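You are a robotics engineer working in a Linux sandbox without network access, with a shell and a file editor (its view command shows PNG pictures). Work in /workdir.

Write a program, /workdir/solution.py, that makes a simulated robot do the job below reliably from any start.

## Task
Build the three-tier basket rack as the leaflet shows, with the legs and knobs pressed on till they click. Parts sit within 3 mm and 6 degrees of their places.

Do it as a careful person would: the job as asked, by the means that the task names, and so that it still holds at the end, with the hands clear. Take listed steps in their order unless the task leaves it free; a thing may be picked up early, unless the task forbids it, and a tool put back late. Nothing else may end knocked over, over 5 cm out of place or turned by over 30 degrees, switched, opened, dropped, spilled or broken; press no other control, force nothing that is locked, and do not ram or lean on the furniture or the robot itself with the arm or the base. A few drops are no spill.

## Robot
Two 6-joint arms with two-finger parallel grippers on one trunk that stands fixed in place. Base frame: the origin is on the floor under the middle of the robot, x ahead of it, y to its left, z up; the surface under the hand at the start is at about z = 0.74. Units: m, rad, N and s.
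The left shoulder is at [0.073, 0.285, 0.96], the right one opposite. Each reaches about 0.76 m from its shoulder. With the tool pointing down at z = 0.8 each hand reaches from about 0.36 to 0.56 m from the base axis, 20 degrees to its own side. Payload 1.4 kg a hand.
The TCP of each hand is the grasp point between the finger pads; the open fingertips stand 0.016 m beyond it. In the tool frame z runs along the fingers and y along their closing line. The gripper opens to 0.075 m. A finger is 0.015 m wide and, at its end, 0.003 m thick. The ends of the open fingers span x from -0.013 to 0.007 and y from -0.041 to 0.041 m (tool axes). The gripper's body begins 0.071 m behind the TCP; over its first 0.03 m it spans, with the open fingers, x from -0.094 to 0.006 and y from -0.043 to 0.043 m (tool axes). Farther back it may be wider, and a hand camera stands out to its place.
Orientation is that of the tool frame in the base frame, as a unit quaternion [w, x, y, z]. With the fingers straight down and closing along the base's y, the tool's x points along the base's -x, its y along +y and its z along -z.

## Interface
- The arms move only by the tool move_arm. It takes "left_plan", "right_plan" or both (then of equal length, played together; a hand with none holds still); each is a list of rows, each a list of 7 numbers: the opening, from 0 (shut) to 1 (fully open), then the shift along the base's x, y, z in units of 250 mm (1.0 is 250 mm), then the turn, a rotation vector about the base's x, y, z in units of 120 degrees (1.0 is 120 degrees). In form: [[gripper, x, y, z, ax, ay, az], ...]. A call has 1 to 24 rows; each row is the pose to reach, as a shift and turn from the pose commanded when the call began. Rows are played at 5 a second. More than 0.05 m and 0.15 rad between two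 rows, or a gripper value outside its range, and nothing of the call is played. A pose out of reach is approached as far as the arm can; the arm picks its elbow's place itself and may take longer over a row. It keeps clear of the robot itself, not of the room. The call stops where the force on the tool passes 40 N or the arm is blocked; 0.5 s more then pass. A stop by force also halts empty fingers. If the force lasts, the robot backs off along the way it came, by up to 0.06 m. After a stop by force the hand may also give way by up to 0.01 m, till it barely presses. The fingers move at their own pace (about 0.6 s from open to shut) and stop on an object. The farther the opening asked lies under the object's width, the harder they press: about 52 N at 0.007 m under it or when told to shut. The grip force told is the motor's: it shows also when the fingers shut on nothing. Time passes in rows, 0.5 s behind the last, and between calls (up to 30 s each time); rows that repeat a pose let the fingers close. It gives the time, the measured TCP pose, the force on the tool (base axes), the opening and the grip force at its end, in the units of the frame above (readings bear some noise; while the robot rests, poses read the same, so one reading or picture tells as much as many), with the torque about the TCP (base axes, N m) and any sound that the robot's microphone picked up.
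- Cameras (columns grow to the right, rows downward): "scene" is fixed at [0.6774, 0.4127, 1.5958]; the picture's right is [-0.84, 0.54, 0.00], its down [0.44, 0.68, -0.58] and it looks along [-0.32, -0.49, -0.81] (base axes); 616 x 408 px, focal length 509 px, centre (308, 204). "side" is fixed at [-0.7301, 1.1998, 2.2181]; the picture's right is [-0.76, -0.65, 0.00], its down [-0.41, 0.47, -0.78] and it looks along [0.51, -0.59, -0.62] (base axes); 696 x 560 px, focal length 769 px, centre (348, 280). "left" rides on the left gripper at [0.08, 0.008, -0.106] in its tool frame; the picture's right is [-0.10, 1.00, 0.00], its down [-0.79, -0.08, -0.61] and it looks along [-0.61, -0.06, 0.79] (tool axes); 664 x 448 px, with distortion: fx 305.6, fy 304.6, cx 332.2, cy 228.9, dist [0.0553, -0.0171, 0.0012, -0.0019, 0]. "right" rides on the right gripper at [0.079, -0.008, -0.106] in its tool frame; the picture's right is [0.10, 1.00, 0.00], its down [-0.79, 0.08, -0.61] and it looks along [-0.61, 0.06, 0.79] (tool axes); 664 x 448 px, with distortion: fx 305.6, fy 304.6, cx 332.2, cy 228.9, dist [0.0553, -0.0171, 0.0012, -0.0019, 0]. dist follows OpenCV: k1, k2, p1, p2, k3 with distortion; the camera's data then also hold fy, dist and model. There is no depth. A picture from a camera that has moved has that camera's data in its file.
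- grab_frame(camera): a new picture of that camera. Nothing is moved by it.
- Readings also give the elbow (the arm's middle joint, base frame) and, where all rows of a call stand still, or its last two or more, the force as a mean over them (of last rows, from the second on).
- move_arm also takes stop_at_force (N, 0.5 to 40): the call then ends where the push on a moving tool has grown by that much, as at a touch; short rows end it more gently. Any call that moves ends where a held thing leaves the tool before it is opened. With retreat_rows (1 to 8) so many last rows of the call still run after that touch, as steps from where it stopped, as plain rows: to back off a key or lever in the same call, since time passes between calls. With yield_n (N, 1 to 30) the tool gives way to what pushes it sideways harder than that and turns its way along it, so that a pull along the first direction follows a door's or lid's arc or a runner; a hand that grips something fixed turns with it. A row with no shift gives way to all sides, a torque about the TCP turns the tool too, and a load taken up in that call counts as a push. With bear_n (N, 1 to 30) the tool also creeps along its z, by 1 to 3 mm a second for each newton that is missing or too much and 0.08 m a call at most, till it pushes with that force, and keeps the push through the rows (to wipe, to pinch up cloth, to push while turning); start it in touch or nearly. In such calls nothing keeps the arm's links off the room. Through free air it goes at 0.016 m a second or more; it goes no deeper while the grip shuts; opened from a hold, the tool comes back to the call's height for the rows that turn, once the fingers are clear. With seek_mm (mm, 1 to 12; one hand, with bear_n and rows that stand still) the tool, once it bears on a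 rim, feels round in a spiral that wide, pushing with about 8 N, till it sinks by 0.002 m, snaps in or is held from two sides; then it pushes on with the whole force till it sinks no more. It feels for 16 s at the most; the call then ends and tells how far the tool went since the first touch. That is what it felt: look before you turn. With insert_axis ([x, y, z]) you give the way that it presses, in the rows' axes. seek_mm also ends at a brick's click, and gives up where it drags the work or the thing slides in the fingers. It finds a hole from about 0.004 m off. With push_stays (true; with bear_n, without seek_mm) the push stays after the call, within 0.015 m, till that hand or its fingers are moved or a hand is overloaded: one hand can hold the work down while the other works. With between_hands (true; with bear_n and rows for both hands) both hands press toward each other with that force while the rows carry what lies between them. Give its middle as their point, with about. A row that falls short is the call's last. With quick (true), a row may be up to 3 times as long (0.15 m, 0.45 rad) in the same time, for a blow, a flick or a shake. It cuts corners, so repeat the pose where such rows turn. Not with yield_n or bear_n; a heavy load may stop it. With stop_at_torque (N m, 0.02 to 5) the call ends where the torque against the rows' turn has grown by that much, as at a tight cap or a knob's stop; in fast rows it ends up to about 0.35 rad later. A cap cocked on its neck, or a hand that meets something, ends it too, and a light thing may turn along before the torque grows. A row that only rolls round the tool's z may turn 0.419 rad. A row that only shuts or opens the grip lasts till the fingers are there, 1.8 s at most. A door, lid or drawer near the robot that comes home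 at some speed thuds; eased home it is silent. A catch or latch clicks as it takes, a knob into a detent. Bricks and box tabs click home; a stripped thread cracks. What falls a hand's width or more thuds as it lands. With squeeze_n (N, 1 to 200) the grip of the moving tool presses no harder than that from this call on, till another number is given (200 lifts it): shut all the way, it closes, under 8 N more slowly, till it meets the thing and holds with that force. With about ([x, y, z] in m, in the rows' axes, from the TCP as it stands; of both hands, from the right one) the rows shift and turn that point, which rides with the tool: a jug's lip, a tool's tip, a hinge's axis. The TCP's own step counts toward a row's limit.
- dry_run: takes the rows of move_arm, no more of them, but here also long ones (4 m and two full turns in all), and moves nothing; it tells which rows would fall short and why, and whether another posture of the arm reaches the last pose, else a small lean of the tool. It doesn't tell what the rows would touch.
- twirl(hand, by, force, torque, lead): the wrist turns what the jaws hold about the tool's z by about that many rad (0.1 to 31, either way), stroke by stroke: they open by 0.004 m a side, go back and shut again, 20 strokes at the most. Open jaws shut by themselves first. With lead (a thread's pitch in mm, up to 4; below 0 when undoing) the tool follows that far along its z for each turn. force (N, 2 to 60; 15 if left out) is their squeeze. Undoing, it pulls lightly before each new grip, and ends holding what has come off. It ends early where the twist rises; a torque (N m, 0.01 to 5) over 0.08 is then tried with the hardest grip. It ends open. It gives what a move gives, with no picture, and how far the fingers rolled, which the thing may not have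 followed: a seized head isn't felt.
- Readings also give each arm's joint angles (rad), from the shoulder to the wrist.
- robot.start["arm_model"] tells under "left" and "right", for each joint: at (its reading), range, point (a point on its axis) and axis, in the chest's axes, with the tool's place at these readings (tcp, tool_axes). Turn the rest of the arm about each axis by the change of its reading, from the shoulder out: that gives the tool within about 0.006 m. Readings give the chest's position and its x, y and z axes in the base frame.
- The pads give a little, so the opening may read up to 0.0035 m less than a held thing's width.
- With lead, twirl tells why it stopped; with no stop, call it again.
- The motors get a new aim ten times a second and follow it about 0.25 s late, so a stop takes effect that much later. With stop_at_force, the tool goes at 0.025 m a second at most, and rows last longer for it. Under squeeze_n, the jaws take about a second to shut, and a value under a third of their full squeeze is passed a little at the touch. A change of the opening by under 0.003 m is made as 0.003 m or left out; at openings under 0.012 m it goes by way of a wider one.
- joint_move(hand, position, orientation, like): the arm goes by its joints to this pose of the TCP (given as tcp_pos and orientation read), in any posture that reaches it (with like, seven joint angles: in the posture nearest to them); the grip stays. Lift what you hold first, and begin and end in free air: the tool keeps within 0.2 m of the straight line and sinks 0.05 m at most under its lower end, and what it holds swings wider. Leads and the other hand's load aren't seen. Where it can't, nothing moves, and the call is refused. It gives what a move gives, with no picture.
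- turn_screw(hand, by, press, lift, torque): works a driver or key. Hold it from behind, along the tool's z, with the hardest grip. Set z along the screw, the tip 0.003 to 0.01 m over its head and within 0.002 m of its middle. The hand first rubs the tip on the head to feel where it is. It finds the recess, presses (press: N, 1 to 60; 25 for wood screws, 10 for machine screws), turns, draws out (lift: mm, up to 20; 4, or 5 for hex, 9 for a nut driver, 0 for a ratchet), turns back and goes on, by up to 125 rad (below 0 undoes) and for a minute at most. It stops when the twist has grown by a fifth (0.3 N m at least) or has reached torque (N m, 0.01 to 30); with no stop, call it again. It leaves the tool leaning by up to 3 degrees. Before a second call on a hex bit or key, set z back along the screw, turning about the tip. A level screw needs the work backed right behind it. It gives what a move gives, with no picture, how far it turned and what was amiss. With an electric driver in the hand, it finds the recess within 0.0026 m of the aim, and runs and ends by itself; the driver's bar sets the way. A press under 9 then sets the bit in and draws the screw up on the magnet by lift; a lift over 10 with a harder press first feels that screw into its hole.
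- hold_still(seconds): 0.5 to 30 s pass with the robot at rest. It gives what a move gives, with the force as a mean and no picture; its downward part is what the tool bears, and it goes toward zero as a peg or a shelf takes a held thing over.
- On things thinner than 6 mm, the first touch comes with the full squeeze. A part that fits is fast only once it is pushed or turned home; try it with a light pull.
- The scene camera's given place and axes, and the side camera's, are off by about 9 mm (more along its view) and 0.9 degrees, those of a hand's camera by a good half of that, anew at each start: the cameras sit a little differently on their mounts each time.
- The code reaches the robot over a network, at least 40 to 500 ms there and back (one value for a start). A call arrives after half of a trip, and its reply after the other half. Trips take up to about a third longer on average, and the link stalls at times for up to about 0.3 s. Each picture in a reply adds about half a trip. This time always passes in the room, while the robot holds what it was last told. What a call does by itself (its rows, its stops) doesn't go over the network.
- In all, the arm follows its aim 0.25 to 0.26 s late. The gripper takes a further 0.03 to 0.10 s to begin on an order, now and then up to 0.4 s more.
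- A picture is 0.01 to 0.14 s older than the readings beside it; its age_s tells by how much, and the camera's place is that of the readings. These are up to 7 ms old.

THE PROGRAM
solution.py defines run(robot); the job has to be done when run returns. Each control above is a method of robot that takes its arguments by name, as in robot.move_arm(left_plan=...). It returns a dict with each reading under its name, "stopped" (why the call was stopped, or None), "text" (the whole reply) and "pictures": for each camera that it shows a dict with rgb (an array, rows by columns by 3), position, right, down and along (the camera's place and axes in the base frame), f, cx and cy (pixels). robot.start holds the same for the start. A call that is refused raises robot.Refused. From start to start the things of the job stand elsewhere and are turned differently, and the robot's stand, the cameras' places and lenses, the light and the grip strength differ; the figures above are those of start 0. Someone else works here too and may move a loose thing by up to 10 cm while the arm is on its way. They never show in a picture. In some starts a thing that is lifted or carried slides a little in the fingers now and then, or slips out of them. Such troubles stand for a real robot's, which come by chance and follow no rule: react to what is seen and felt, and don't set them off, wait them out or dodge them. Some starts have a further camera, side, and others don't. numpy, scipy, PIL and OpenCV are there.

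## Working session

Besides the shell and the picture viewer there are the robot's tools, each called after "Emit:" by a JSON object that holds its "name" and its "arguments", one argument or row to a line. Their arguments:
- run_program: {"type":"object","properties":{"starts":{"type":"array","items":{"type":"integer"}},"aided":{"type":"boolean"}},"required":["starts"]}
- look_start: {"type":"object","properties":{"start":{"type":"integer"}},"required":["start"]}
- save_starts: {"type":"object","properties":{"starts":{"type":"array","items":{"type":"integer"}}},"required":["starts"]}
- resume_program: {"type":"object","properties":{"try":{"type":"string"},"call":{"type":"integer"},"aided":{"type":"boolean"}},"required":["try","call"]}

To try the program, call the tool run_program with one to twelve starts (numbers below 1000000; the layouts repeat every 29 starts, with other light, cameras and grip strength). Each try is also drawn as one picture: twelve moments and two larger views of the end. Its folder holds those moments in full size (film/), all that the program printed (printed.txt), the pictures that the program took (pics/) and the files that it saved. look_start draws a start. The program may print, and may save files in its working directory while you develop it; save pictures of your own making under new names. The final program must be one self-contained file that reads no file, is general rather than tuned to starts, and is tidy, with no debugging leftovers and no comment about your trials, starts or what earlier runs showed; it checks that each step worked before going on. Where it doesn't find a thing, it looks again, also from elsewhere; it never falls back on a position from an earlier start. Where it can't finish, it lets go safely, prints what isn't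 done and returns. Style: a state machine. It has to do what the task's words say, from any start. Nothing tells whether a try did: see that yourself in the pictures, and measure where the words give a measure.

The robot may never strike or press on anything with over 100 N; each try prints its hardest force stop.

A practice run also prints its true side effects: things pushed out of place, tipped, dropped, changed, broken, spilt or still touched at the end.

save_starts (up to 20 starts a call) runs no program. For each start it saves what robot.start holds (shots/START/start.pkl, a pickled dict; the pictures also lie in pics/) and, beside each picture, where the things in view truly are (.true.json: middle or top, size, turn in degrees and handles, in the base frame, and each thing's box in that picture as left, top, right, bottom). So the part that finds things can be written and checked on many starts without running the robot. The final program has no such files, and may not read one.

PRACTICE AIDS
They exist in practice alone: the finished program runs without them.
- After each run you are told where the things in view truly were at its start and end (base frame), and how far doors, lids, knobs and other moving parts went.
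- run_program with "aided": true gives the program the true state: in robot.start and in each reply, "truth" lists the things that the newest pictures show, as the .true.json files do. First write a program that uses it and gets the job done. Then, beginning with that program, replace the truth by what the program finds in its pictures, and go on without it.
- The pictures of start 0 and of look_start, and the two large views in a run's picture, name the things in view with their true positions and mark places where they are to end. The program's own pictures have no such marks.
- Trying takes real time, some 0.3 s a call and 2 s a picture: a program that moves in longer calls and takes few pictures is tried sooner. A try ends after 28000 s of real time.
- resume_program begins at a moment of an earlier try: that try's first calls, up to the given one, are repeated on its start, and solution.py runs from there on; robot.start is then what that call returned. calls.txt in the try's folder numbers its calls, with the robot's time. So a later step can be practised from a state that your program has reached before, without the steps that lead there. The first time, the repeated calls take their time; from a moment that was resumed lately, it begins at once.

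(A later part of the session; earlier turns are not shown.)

View /workdir/tmp/a.jpg

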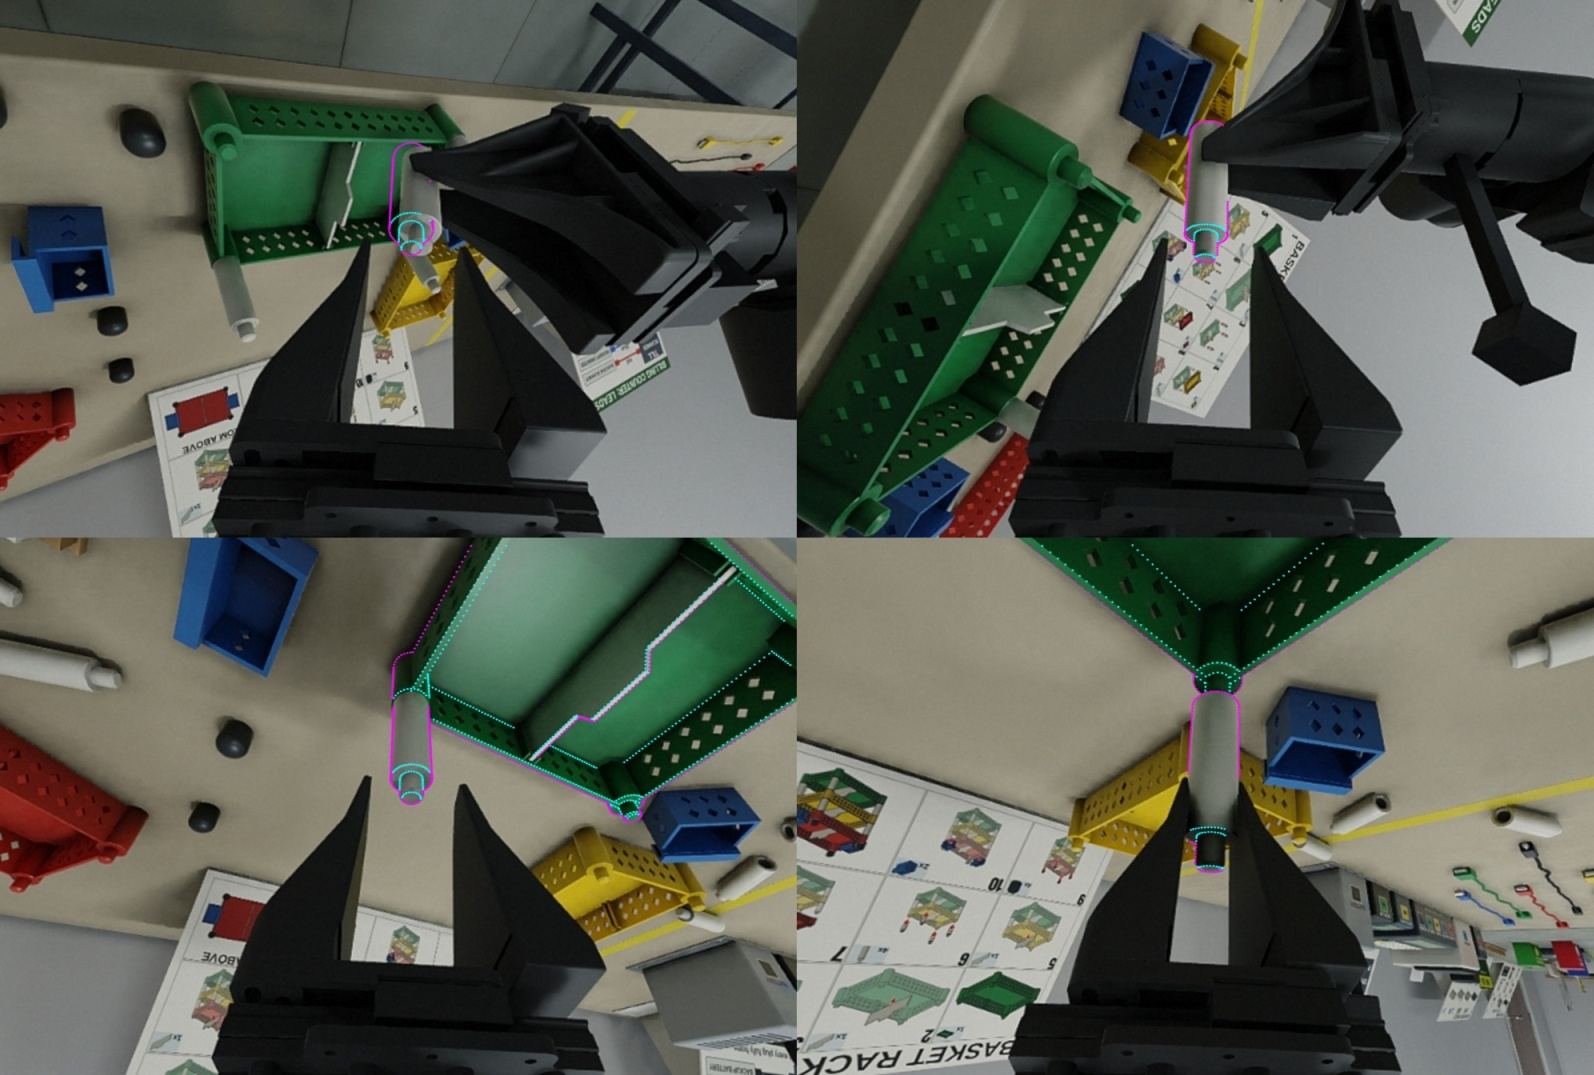

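```bash
cd /workdir && ls && wc -l src/*.py && cat build.py && cat src/a_geom.py src/b_shape.py src/c_parts.py
```

```text
armdata.pkl
armdata2.pkl
build.py
cal5.py
d1.py
d2.py
d3.py
d4.py
d5.py
dimfit.py
dv.py
ed.py
lg.sh
mont.py
mounts.pkl
old
pics
plan29.py
runs
shots
snap.sh
snaps
solution.py
src
start0
tmp
   114 src/a_geom.py
   147 src/b_shape.py
   138 src/c_parts.py
   313 src/d_vision.py
   209 src/e_arm.py
   104 src/f_kinds.py
   158 src/g_find.py
   117 src/h_world.py
   224 src/i_plan.py
   180 src/j_rig.py
   208 src/k_scout.py
   281 src/l_hands.py
   256 src/m_job.py
   126 src/z_dev.py
  2575 total
import glob,sys,re
args=sys.argv[1:]
src=''.join(open(f).read() for f in sorted(glob.glob('/workdir/src/[a-w]_*.py')))
if args and args[0]=='final':
    import ast
    drop=set()
    for n in ast.walk(ast.parse(src)):
        if isinstance(n,ast.Expr) and isinstance(n.value,ast.Call) and getattr(n.value.func,'id','') in('log','show','describe','checkpoint'):
            drop|=set(range(n.lineno,n.end_lineno+1))
    src=''.join(l for k,l in enumerate(src.splitlines(True),1) if k not in drop and not l.rstrip().endswith('# DEV'))
    src=re.sub(r'\n{4,}','\n\n\n',src)
else:
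    resume=None
    if args: resume=sorted(glob.glob(f'/workdir/runs/{args[0]}*/dev/s{int(args[1]):04d}_*.pk'),key=lambda f:__import__('os').path.getmtime(f))[0]
    src+=open('/workdir/src/z_dev.py').read()+f'\nRESUME={resume!r}\nRESUME_STATE={(args[2] if len(args)>2 else None)!r}\n'
    for f in sorted(glob.glob('/workdir/src/x_*.py')): src+=open(f).read()
    print(resume)
compile(src,'solution.py','exec')
open('/workdir/solution.py','w').write(src)
import math

import cv2
import numpy as np
from scipy import ndimage
from scipy.spatial import ConvexHull
from scipy.spatial.distance import cdist
from scipy.spatial.transform import Rotation

cv2.setNumThreads(1)
MM = 0.001
DEG = math.pi / 180
EX, EY, EZ = np.eye(3)


# ---------------------------------------------------------------- geometry

def unit(v):
    return v / np.maximum(np.linalg.norm(v, axis=-1, keepdims=True), 1e-12)


def cross(a, b):
    a, b = np.asarray(a), np.asarray(b)
    return np.stack([a[..., 1] * b[..., 2] - a[..., 2] * b[..., 1], a[..., 2] * b[..., 0] - a[..., 0] * b[..., 2],
                     a[..., 0] * b[..., 1] - a[..., 1] * b[..., 0]], -1)


def rot(v):
    """Rotation matrix of a rotation vector."""
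    x, y, z = v
    angle = math.sqrt(x * x + y * y + z * z)
    if angle < 1e-12:
        return np.eye(3)
    k = np.array([[0, -z, y], [z, 0, -x], [-y, x, 0]]) / angle
    return np.eye(3) + math.sin(angle) * k + (1 - math.cos(angle)) * k @ k


def rotvec(r):
    """Rotation vector of a rotation matrix."""
    v = np.array([r[2, 1] - r[1, 2], r[0, 2] - r[2, 0], r[1, 0] - r[0, 1]]) / 2
    s, c = math.sqrt(v @ v), (r[0, 0] + r[1, 1] + r[2, 2] - 1) / 2
    if s < 1e-6:
        return v if c > 0 else Rotation.from_matrix(r).as_rotvec()
    return v * (math.atan2(s, c) / s)


def pose(p=(0, 0, 0), r=None):
    t = np.eye(4)
    t[:3, 3] = p
    if r is not None:
        t[:3, :3] = r
    return t


def flat_pose(x, y, z, yaw):
    return pose((x, y, z), rot(EZ * yaw))


def inv(t):
    return pose(-t[:3, :3].T @ t[:3, 3], t[:3, :3].T)


def apply(t, points):
    return np.asarray(points) @ t[:3, :3].T + t[:3, 3]


def nudge(t, d):
    """Pose t shifted by d[:3] and turned about its own origin by d[3:], both in its parent's axes."""
    return pose(t[:3, 3] + d[:3], rot(d[3:]) @ t[:3, :3])


def gap(a, b):
    """The nudge that takes pose b to pose a."""
    return np.concatenate([a[:3, 3] - b[:3, 3], rotvec(a[:3, :3] @ b[:3, :3].T)])


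def yaw_of(t):
    return math.atan2(t[1, 0], t[0, 0])


def wrap(angle, period=2 * math.pi):
    return (angle + period / 2) % period - period / 2


def angle_between(a, b):
    return math.atan2(np.linalg.norm(cross(a, b)), np.dot(a, b))


def turn_onto(a, b):
    """The least rotation that takes direction a to direction b."""
    return rot(unit(cross(a, b)) * angle_between(a, b))


def quaternion_pose(position, q):
    return pose(position, Rotation.from_quat([q[1], q[2], q[3], q[0]]).as_matrix())




def turns(angle, axis):
    """Rotation matrices about the x, y or z axis (0, 1, 2) for an array of angles."""
    r = np.zeros(np.shape(angle) + (3, 3))
    i, j = (axis + 1) % 3, (axis + 2) % 3
    r[..., axis, axis] = 1
    r[..., i, i] = r[..., j, j] = np.cos(angle)
    r[..., j, i] = np.sin(angle)
    r[..., i, j] = -r[..., j, i]
    return r


def poses(positions, rotations):
    t = np.zeros(np.broadcast_shapes(np.shape(positions)[:-1], np.shape(rotations)[:-2]) + (4, 4))
    t[..., :3, :3], t[..., :3, 3], t[..., 3, 3] = rotations, positions, 1
    return t
# ---------------------------------------------------------------- shapes

def ring(x, y, z, radius, count=16):
    a = np.arange(count) * 2 * math.pi / count
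    return np.stack([x + radius * np.cos(a), y + radius * np.sin(a), np.full(count, float(z))], 1)


class Shape:
    """A union of convex solids, upright cylinders and domes, with sample points on its edges (sizes in mm)."""

    def __init__(self, step=2.0):
        self.step = step
        self.hulls, self.cylinders, self.domes, self.pieces = [], [], [], []
        self.points, self.tangents, self.limbs = [], [], []

    def line(self, a, b):
        a, b = np.array(a, float), np.array(b, float)
        n = int(np.linalg.norm(b - a) / self.step)
        for k in range(n):
            self.points.append(a + (b - a) * (k + 0.5) / n)
            self.tangents.append(unit(b - a))

    def circle(self, x, y, z, radius):
        n = int(2 * math.pi * radius / self.step * 1.3)
        for a in np.arange(n) * 2 * math.pi / n:
            self.points.append([x + radius * math.cos(a), y + radius * math.sin(a), z])
            self.tangents.append([-math.sin(a), math.cos(a), 0])

    def hull(self, corners):
        corners = np.array(corners, float)
        planes = ConvexHull(corners).equations
        self.hulls.append(planes[np.unique(planes.round(4), axis=0, return_index=True)[1]])
        self.pieces.append(corners * MM)

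    def prism(self, near, far, edges=True):
        self.hull(list(near) + list(far))
        for k in range(len(near) if edges else 0):
            self.line(near[k - 1], near[k])
            self.line(far[k - 1], far[k])
            self.line(near[k], far[k])

    def box(self, xs, ys, zs, edges=True):
        plan = [(xs[0], ys[0]), (xs[1], ys[0]), (xs[1], ys[1]), (xs[0], ys[1])]
        self.prism([(x, y, zs[0]) for x, y in plan], [(x, y, zs[1]) for x, y in plan], edges)

    def cylinder(self, x, y, zs, radius, rims=(True, True)):
        self.cylinders.append((x, y, zs[0], zs[1], radius))
        self.pieces.append(np.vstack([ring(x, y, z, radius) for z in zs]) * MM)
        n = int((zs[1] - zs[0]) / self.step * 1.3)
        self.limbs += [(x, y, zs[0] + (zs[1] - zs[0]) * (k + 0.5) / n, radius) for k in range(n)]
        for z, rim in zip(zs, rims):
            if rim:
                self.circle(x, y, z, radius)

    def dome(self, z, radius, height):
        """An ellipsoid on the z axis."""
        self.domes.append((np.array([0, 0, z]) * MM, np.array([radius, radius, height]) * MM))
        self.pieces.append(np.vstack([ring(0, 0, z + height * math.sin(a), radius * math.cos(a))
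                                      for a in np.arange(0, 81, 20) * DEG]) * MM)

    def finish(self):
        most = max([len(h) for h in self.hulls], default=0)
        self.hulls = np.array([np.vstack([h] + [h[:1]] * (most - len(h))) * [1, 1, 1, MM] for h in self.hulls])
        self.cylinders = np.array(self.cylinders, float).reshape(-1, 5) * MM
        self.points = np.array(self.points, float).reshape(-1, 3) * MM
        self.tangents = np.array(self.tangents, float).reshape(-1, 3)
        self.limbs = np.array(self.limbs, float).reshape(-1, 4) * MM
        self.corners = np.vstack(self.pieces)
        self.low, self.high = self.corners.min(0), self.corners.max(0)
        self.middle = (self.low + self.high) / 2
        self.radius = np.linalg.norm(self.high - self.middle)
        return self

    def edges(self, eye):
        """Points and tangents of the sharp edges, and of the round surfaces' outlines as seen from eye."""
        points, tangents = [self.points], [self.tangents]
        if len(self.limbs):
            axis, radius = self.limbs[:, :3], self.limbs[:, 3:]
            to_eye = (eye - axis) * [1, 1, 0]
            cos = np.minimum(radius / np.maximum(np.linalg.norm(to_eye, axis=1, keepdims=True), 1e-6), 1)
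            for side in (-1, 1):
                points.append(axis + radius * (unit(to_eye) * cos + side * cross(EZ, unit(to_eye)) * np.sqrt(1 - cos ** 2)))
                tangents.append(np.tile(EZ, (len(axis), 1)))
        for centre, radii in self.domes:
            to_eye = (eye - centre) / radii
            cos, around = min(1 / np.linalg.norm(to_eye), 1), ring(0, 0, 0, 1, 70) @ turn_onto(EZ, to_eye).T
            points.append(centre + (unit(to_eye) * cos + around * math.sqrt(1 - cos * cos)) * radii)
            tangents.append(unit(cross(to_eye, around) * radii))
        return np.vstack(points), np.vstack(tangents)

    def in_sight(self, eye):
        """The edge points and tangents that the shape itself doesn't hide from eye."""
        points, tangents = self.edges(eye)
        ok = self.hit(eye, points - eye) > 1 - 0.0005 / np.linalg.norm(points - eye, axis=1)
        return points[ok], tangents[ok]

    def hit(self, eye, rays):
        """For each ray eye + t * ray, the least t at which it meets the shape (inf for none)."""
        first = np.full(len(rays), np.inf)
        to_middle = self.middle - eye
        miss = to_middle @ to_middle - (rays @ to_middle) ** 2 / (rays * rays).sum(1)
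        near = np.flatnonzero(miss < self.radius ** 2)
        if not len(near):
            return first
        d = rays[near]
        best = np.full(len(d), np.inf)
        with np.errstate(divide="ignore", invalid="ignore"):
            for planes in self.hulls:
                rate = planes[:, :3] @ d.T
                t = -(planes[:, :3] @ eye + planes[:, 3])[:, None] / rate
                enter, leave = np.where(rate < 0, t, 0).max(0), np.where(rate > 0, t, np.inf).min(0)
                best = np.where(enter < leave, np.minimum(best, enter), best)
            a = d[:, 0] ** 2 + d[:, 1] ** 2
            for x, y, z0, z1, radius in self.cylinders:
                ox, oy = eye[0] - x, eye[1] - y
                b = d[:, 0] * ox + d[:, 1] * oy
                root = np.sqrt(b * b - a * (ox * ox + oy * oy - radius * radius))
                t0, t1 = (z0 - eye[2]) / d[:, 2], (z1 - eye[2]) / d[:, 2]
                enter = np.maximum(np.maximum((-b - root) / a, np.minimum(t0, t1)), 0)
                leave = np.minimum((-b + root) / a, np.maximum(t0, t1))
                best = np.where(enter < leave, np.minimum(best, enter), best)
            for centre, radii in self.domes:
                o, e = (eye - centre) / radii, d / radii
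                a, b = (e * e).sum(1), e @ o
                best = np.fmin(best, (-b - np.sqrt(b * b - a * (o @ o - 1))) / a)
        first[near] = best
        return first

    def distance(self, points):
        """About how far each point lies outside the shape (below 0 inside)."""
        best = np.full(len(points), np.inf)
        for planes in self.hulls:
            depth = planes[:, :3] @ points.T + planes[:, 3:]
            most = depth.max(0)
            if len(planes) == 6:
                most = np.where(most > 0, np.sqrt((np.maximum(depth, 0) ** 2).sum(0)), most)
            best = np.minimum(best, most)
        for x, y, z0, z1, radius in self.cylinders:
            across = np.hypot(points[:, 0] - x, points[:, 1] - y) - radius
            along = np.maximum(z0 - points[:, 2], points[:, 2] - z1)
            best = np.minimum(best, np.where((across > 0) & (along > 0), np.hypot(across, along),
                                             np.maximum(across, along)))
        for centre, radii in self.domes:
            best = np.minimum(best, (np.linalg.norm((points - centre) / radii, axis=1) - 1) * radii[2])
        return best




# ---------------------------------------------------------------- the parts

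TABLE = 0.74
HOLED = ("green", "yellow", "red", "blue", "black")
COLOURS = {  # tests on light, blueness, redness, and on the first two against the bench nearby
    "green": lambda light, blue, red, lift, tint: [(-red - 0.16) / 0.1, (0.2 - blue - red * 0.2) / 0.1],
    "red": lambda light, blue, red, lift, tint: [(red - 0.45) / 0.15],
    "yellow": lambda light, blue, red, lift, tint: [(-blue - 0.5) / 0.2, (0.42 - red) / 0.08, (red + 0.1) / 0.08,
                                                    (-blue - 2.6 * red) / 0.1],
    "blue": lambda light, blue, red, lift, tint: [(blue - 0.45) / 0.15],
    "wood": lambda light, blue, red, lift, tint: [(-blue - 0.13) / 0.06, (red - 0.07) / 0.04, (0.5 - red) / 0.08,
                                                  (blue + 3.2 * red) / 0.08, (-blue - 0.6 * red) / 0.08],
    "black": lambda light, blue, red, lift, tint: [(2.4 * np.clip(blue, 0, 0.25) - light - 0.85) / 0.2, (blue + 0.24) / 0.08,
                                                   (0.5 - blue) / 0.1, (0.21 - np.abs(red + 0.03)) / 0.06],
    "white": lambda light, blue, red, lift, tint: [(tint - 0.032) / 0.02 + lift / 0.16, (0.16 - blue) / 0.03,
                                                   (0.085 - np.abs(red)) / 0.03, (light + 0.55) / 0.15,
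                                                   (tint + 0.04) / 0.03],
    "bench": lambda light, blue, red, lift, tint: [(0.04 - np.abs(tint)) / 0.015, (0.05 - np.abs(red)) / 0.02,
                                                   (light + 0.7) / 0.15],
}


def basket_shape(post=10.9, deck=41.5, stud=5.4, top=53.6, wx=94.55, wy=64.55, wall=3.1, rim=41.9, floor=5.9):
    s = Shape(2.5)
    for i in (-1, 1):
        for j in (-1, 1):
            s.cylinder(i * 90, j * 60, (0, deck), post)
            s.cylinder(i * 90, j * 60, (deck, top - 1.2), stud)
            s.cylinder(i * 90, j * 60, (top - 1.2, top), stud - 1.2, (False, True))
        s.box((-90, 90), (i * wy, i * (wy - wall)), (1.8, rim))
        s.box((i * wx, i * (wx - wall)), (-60, 60), (1.8, rim))
        s.box((-5, 5), (i * 56, i * 62), (floor, 39), edges=False)
    s.box((wall - wx, wx - wall), (wall - wy, wy - wall), (1.8, floor))
    return s.finish()


def leg_shape(radius=10.0, body=59.7, stud=5.5, top=71.7, bevel=1.2):
    s = Shape(1.5)
    s.cylinder(0, 0, (0, body), radius)
    s.cylinder(0, 0, (body, top - bevel), stud, (True, False))
    s.circle(0, 0, 0, 7.2)
    s.cylinder(0, 0, (top - bevel, top), stud - bevel, (False, True))
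    return s.finish()


def knob_shape(radius=10.8, side=16.0, top=24.0):
    s = Shape(1.0)
    s.cylinder(0, 0, (0, side), radius, (True, False))
    s.dome(side, radius, top - side)
    return s.finish()


def divider_shape(half=60.6, thick=1.5, top=34.0, tab=46.0, tab_foot=22.0, tab_top=16.0):
    s = Shape(2.0)
    s.box((-half, half), (-thick, thick), (0, top), edges=False)
    grip = [(-tab_foot, top), (tab_foot, top), (tab_top, tab), (-tab_top, tab)]
    s.prism(*[[(x, y, z) for x, z in grip] for y in (-thick, thick)], edges=False)
    side = [(half, 0), (half, top), (tab_foot, top), (tab_top, tab)]
    outline = side + [(-x, z) for x, z in side[::-1]]
    for k, (x, z) in enumerate(outline):
        for y in (-thick, thick):
            s.line((x, y, z), (outline[k - 1][0], y, outline[k - 1][1]))
        s.line((x, -thick, z), (x, thick, z))
    return s.finish()


def holder_shape(half=67.8, wide=50.0, base=7.6, pitch=36.0, pocket=6.9, top=21.7, length=66.5):
    s = Shape(2.5)
    s.box((-half, half), (-wide, wide), (0, base))
    for y in (-pitch, 0, pitch):
        s.box((-length, length), (y - pocket, y + pocket), (base, top))
    return s.finish()


def cup_shape(half=29.0, deep=18.0, wall=3.0, rim=36.8, top=44.6, reach=25.1, lip=3.0, low=25.8, under=41.6):
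    s = Shape(2.0)
    s.box((-half, half), (-deep, wall - deep), (0, rim), edges=False)
    s.box((-half, half), (deep - wall, deep), (0, top), edges=False)
    for i in (-1, 1):
        s.box((i * half, i * (half - wall)), (-deep, deep), (0, rim), edges=False)
    s.box((-half, half), (-deep, deep), (0, wall), edges=False)
    s.box((-half, half), (deep - wall, reach), (under, top), edges=False)
    s.box((-half, half), (reach - lip, reach), (low, top), edges=False)
    side = [(-deep, rim), (-deep, 0), (deep, 0), (deep, under), (reach - lip, under), (reach - lip, low), (reach, low),
            (reach, top), (deep - wall, top), (deep - wall, rim)]
    for k, (y, z) in enumerate(side):
        for x in (-half, half):
            s.line((x, y, z), (x, *side[k - 1]))
        s.line((-half, y, z), (half, y, z)) if k < 9 else None
    inner = half - wall
    s.line((-inner, wall - deep, rim), (inner, wall - deep, rim))
    for x in (-inner, inner):
        s.line((x, wall - deep, rim), (x, deep - wall, rim))
    return s.finish()


# z, back, front, inner and outer face of a finger whose pad lies at y = 0 (tool axes, mm)
FINGER = np.array([(-62, -78.0, 7.7, 4.1, 26.2), (-50, -65.0, 7.56, 2.9, 21.28), (-40, -54.0, 7.45, 1.95, 17.18),
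                   (-30, -43.25, 7.34, 1.0, 13.09), (-20, -32.65, 7.23, 0, 8.99), (-13, -28.15, 7.15, 0, 6.24),
                   (-5, -23.05, 7.07, 0, 4.84), (3, -17.75, 6.98, 0, 3.5), (10, -11.35, 6.9, 0, 2.31),
                   (13.6, -8.2, 6.75, 0, 1.7)])


def finger_shape(side):
    s = Shape(1.0)
    cuts = [[(x, side * y, z) for x, y in ((back, inner), (back, outer), (front, outer), (front, inner))]
            for z, back, front, inner, outer in FINGER]
    for k, (near, far) in enumerate(zip(cuts, cuts[1:])):
        s.prism(near, far, edges=False)
        if 0 < k < 8:
            s.line(near[2], far[2])
        if k > 3:
            s.line(near[0], far[0])
    s.line(cuts[-1][2], cuts[-1][3])
    return s.finish()


def palm_shape():
    s = Shape()
    for y in range(-52, 52, 13):
        s.box((-92, 9), (y, y + 13), (-100, -62), edges=False)
    return s.finish()


def trunk_shape():
    s = Shape(50)
    s.box((-130, 170), (-440, 440), (760, 835), edges=False)
    s.cylinder(-50, 0, (830, 1600), 55)
    for side in (-1, 1):
        s.cylinder(60, side * 300, (830, 1000), 55)
    return s.finish()


FINGERS = {side: finger_shape(side) for side in (-1, 1)}
PALM = palm_shape()
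TRUNK = trunk_shape()
```

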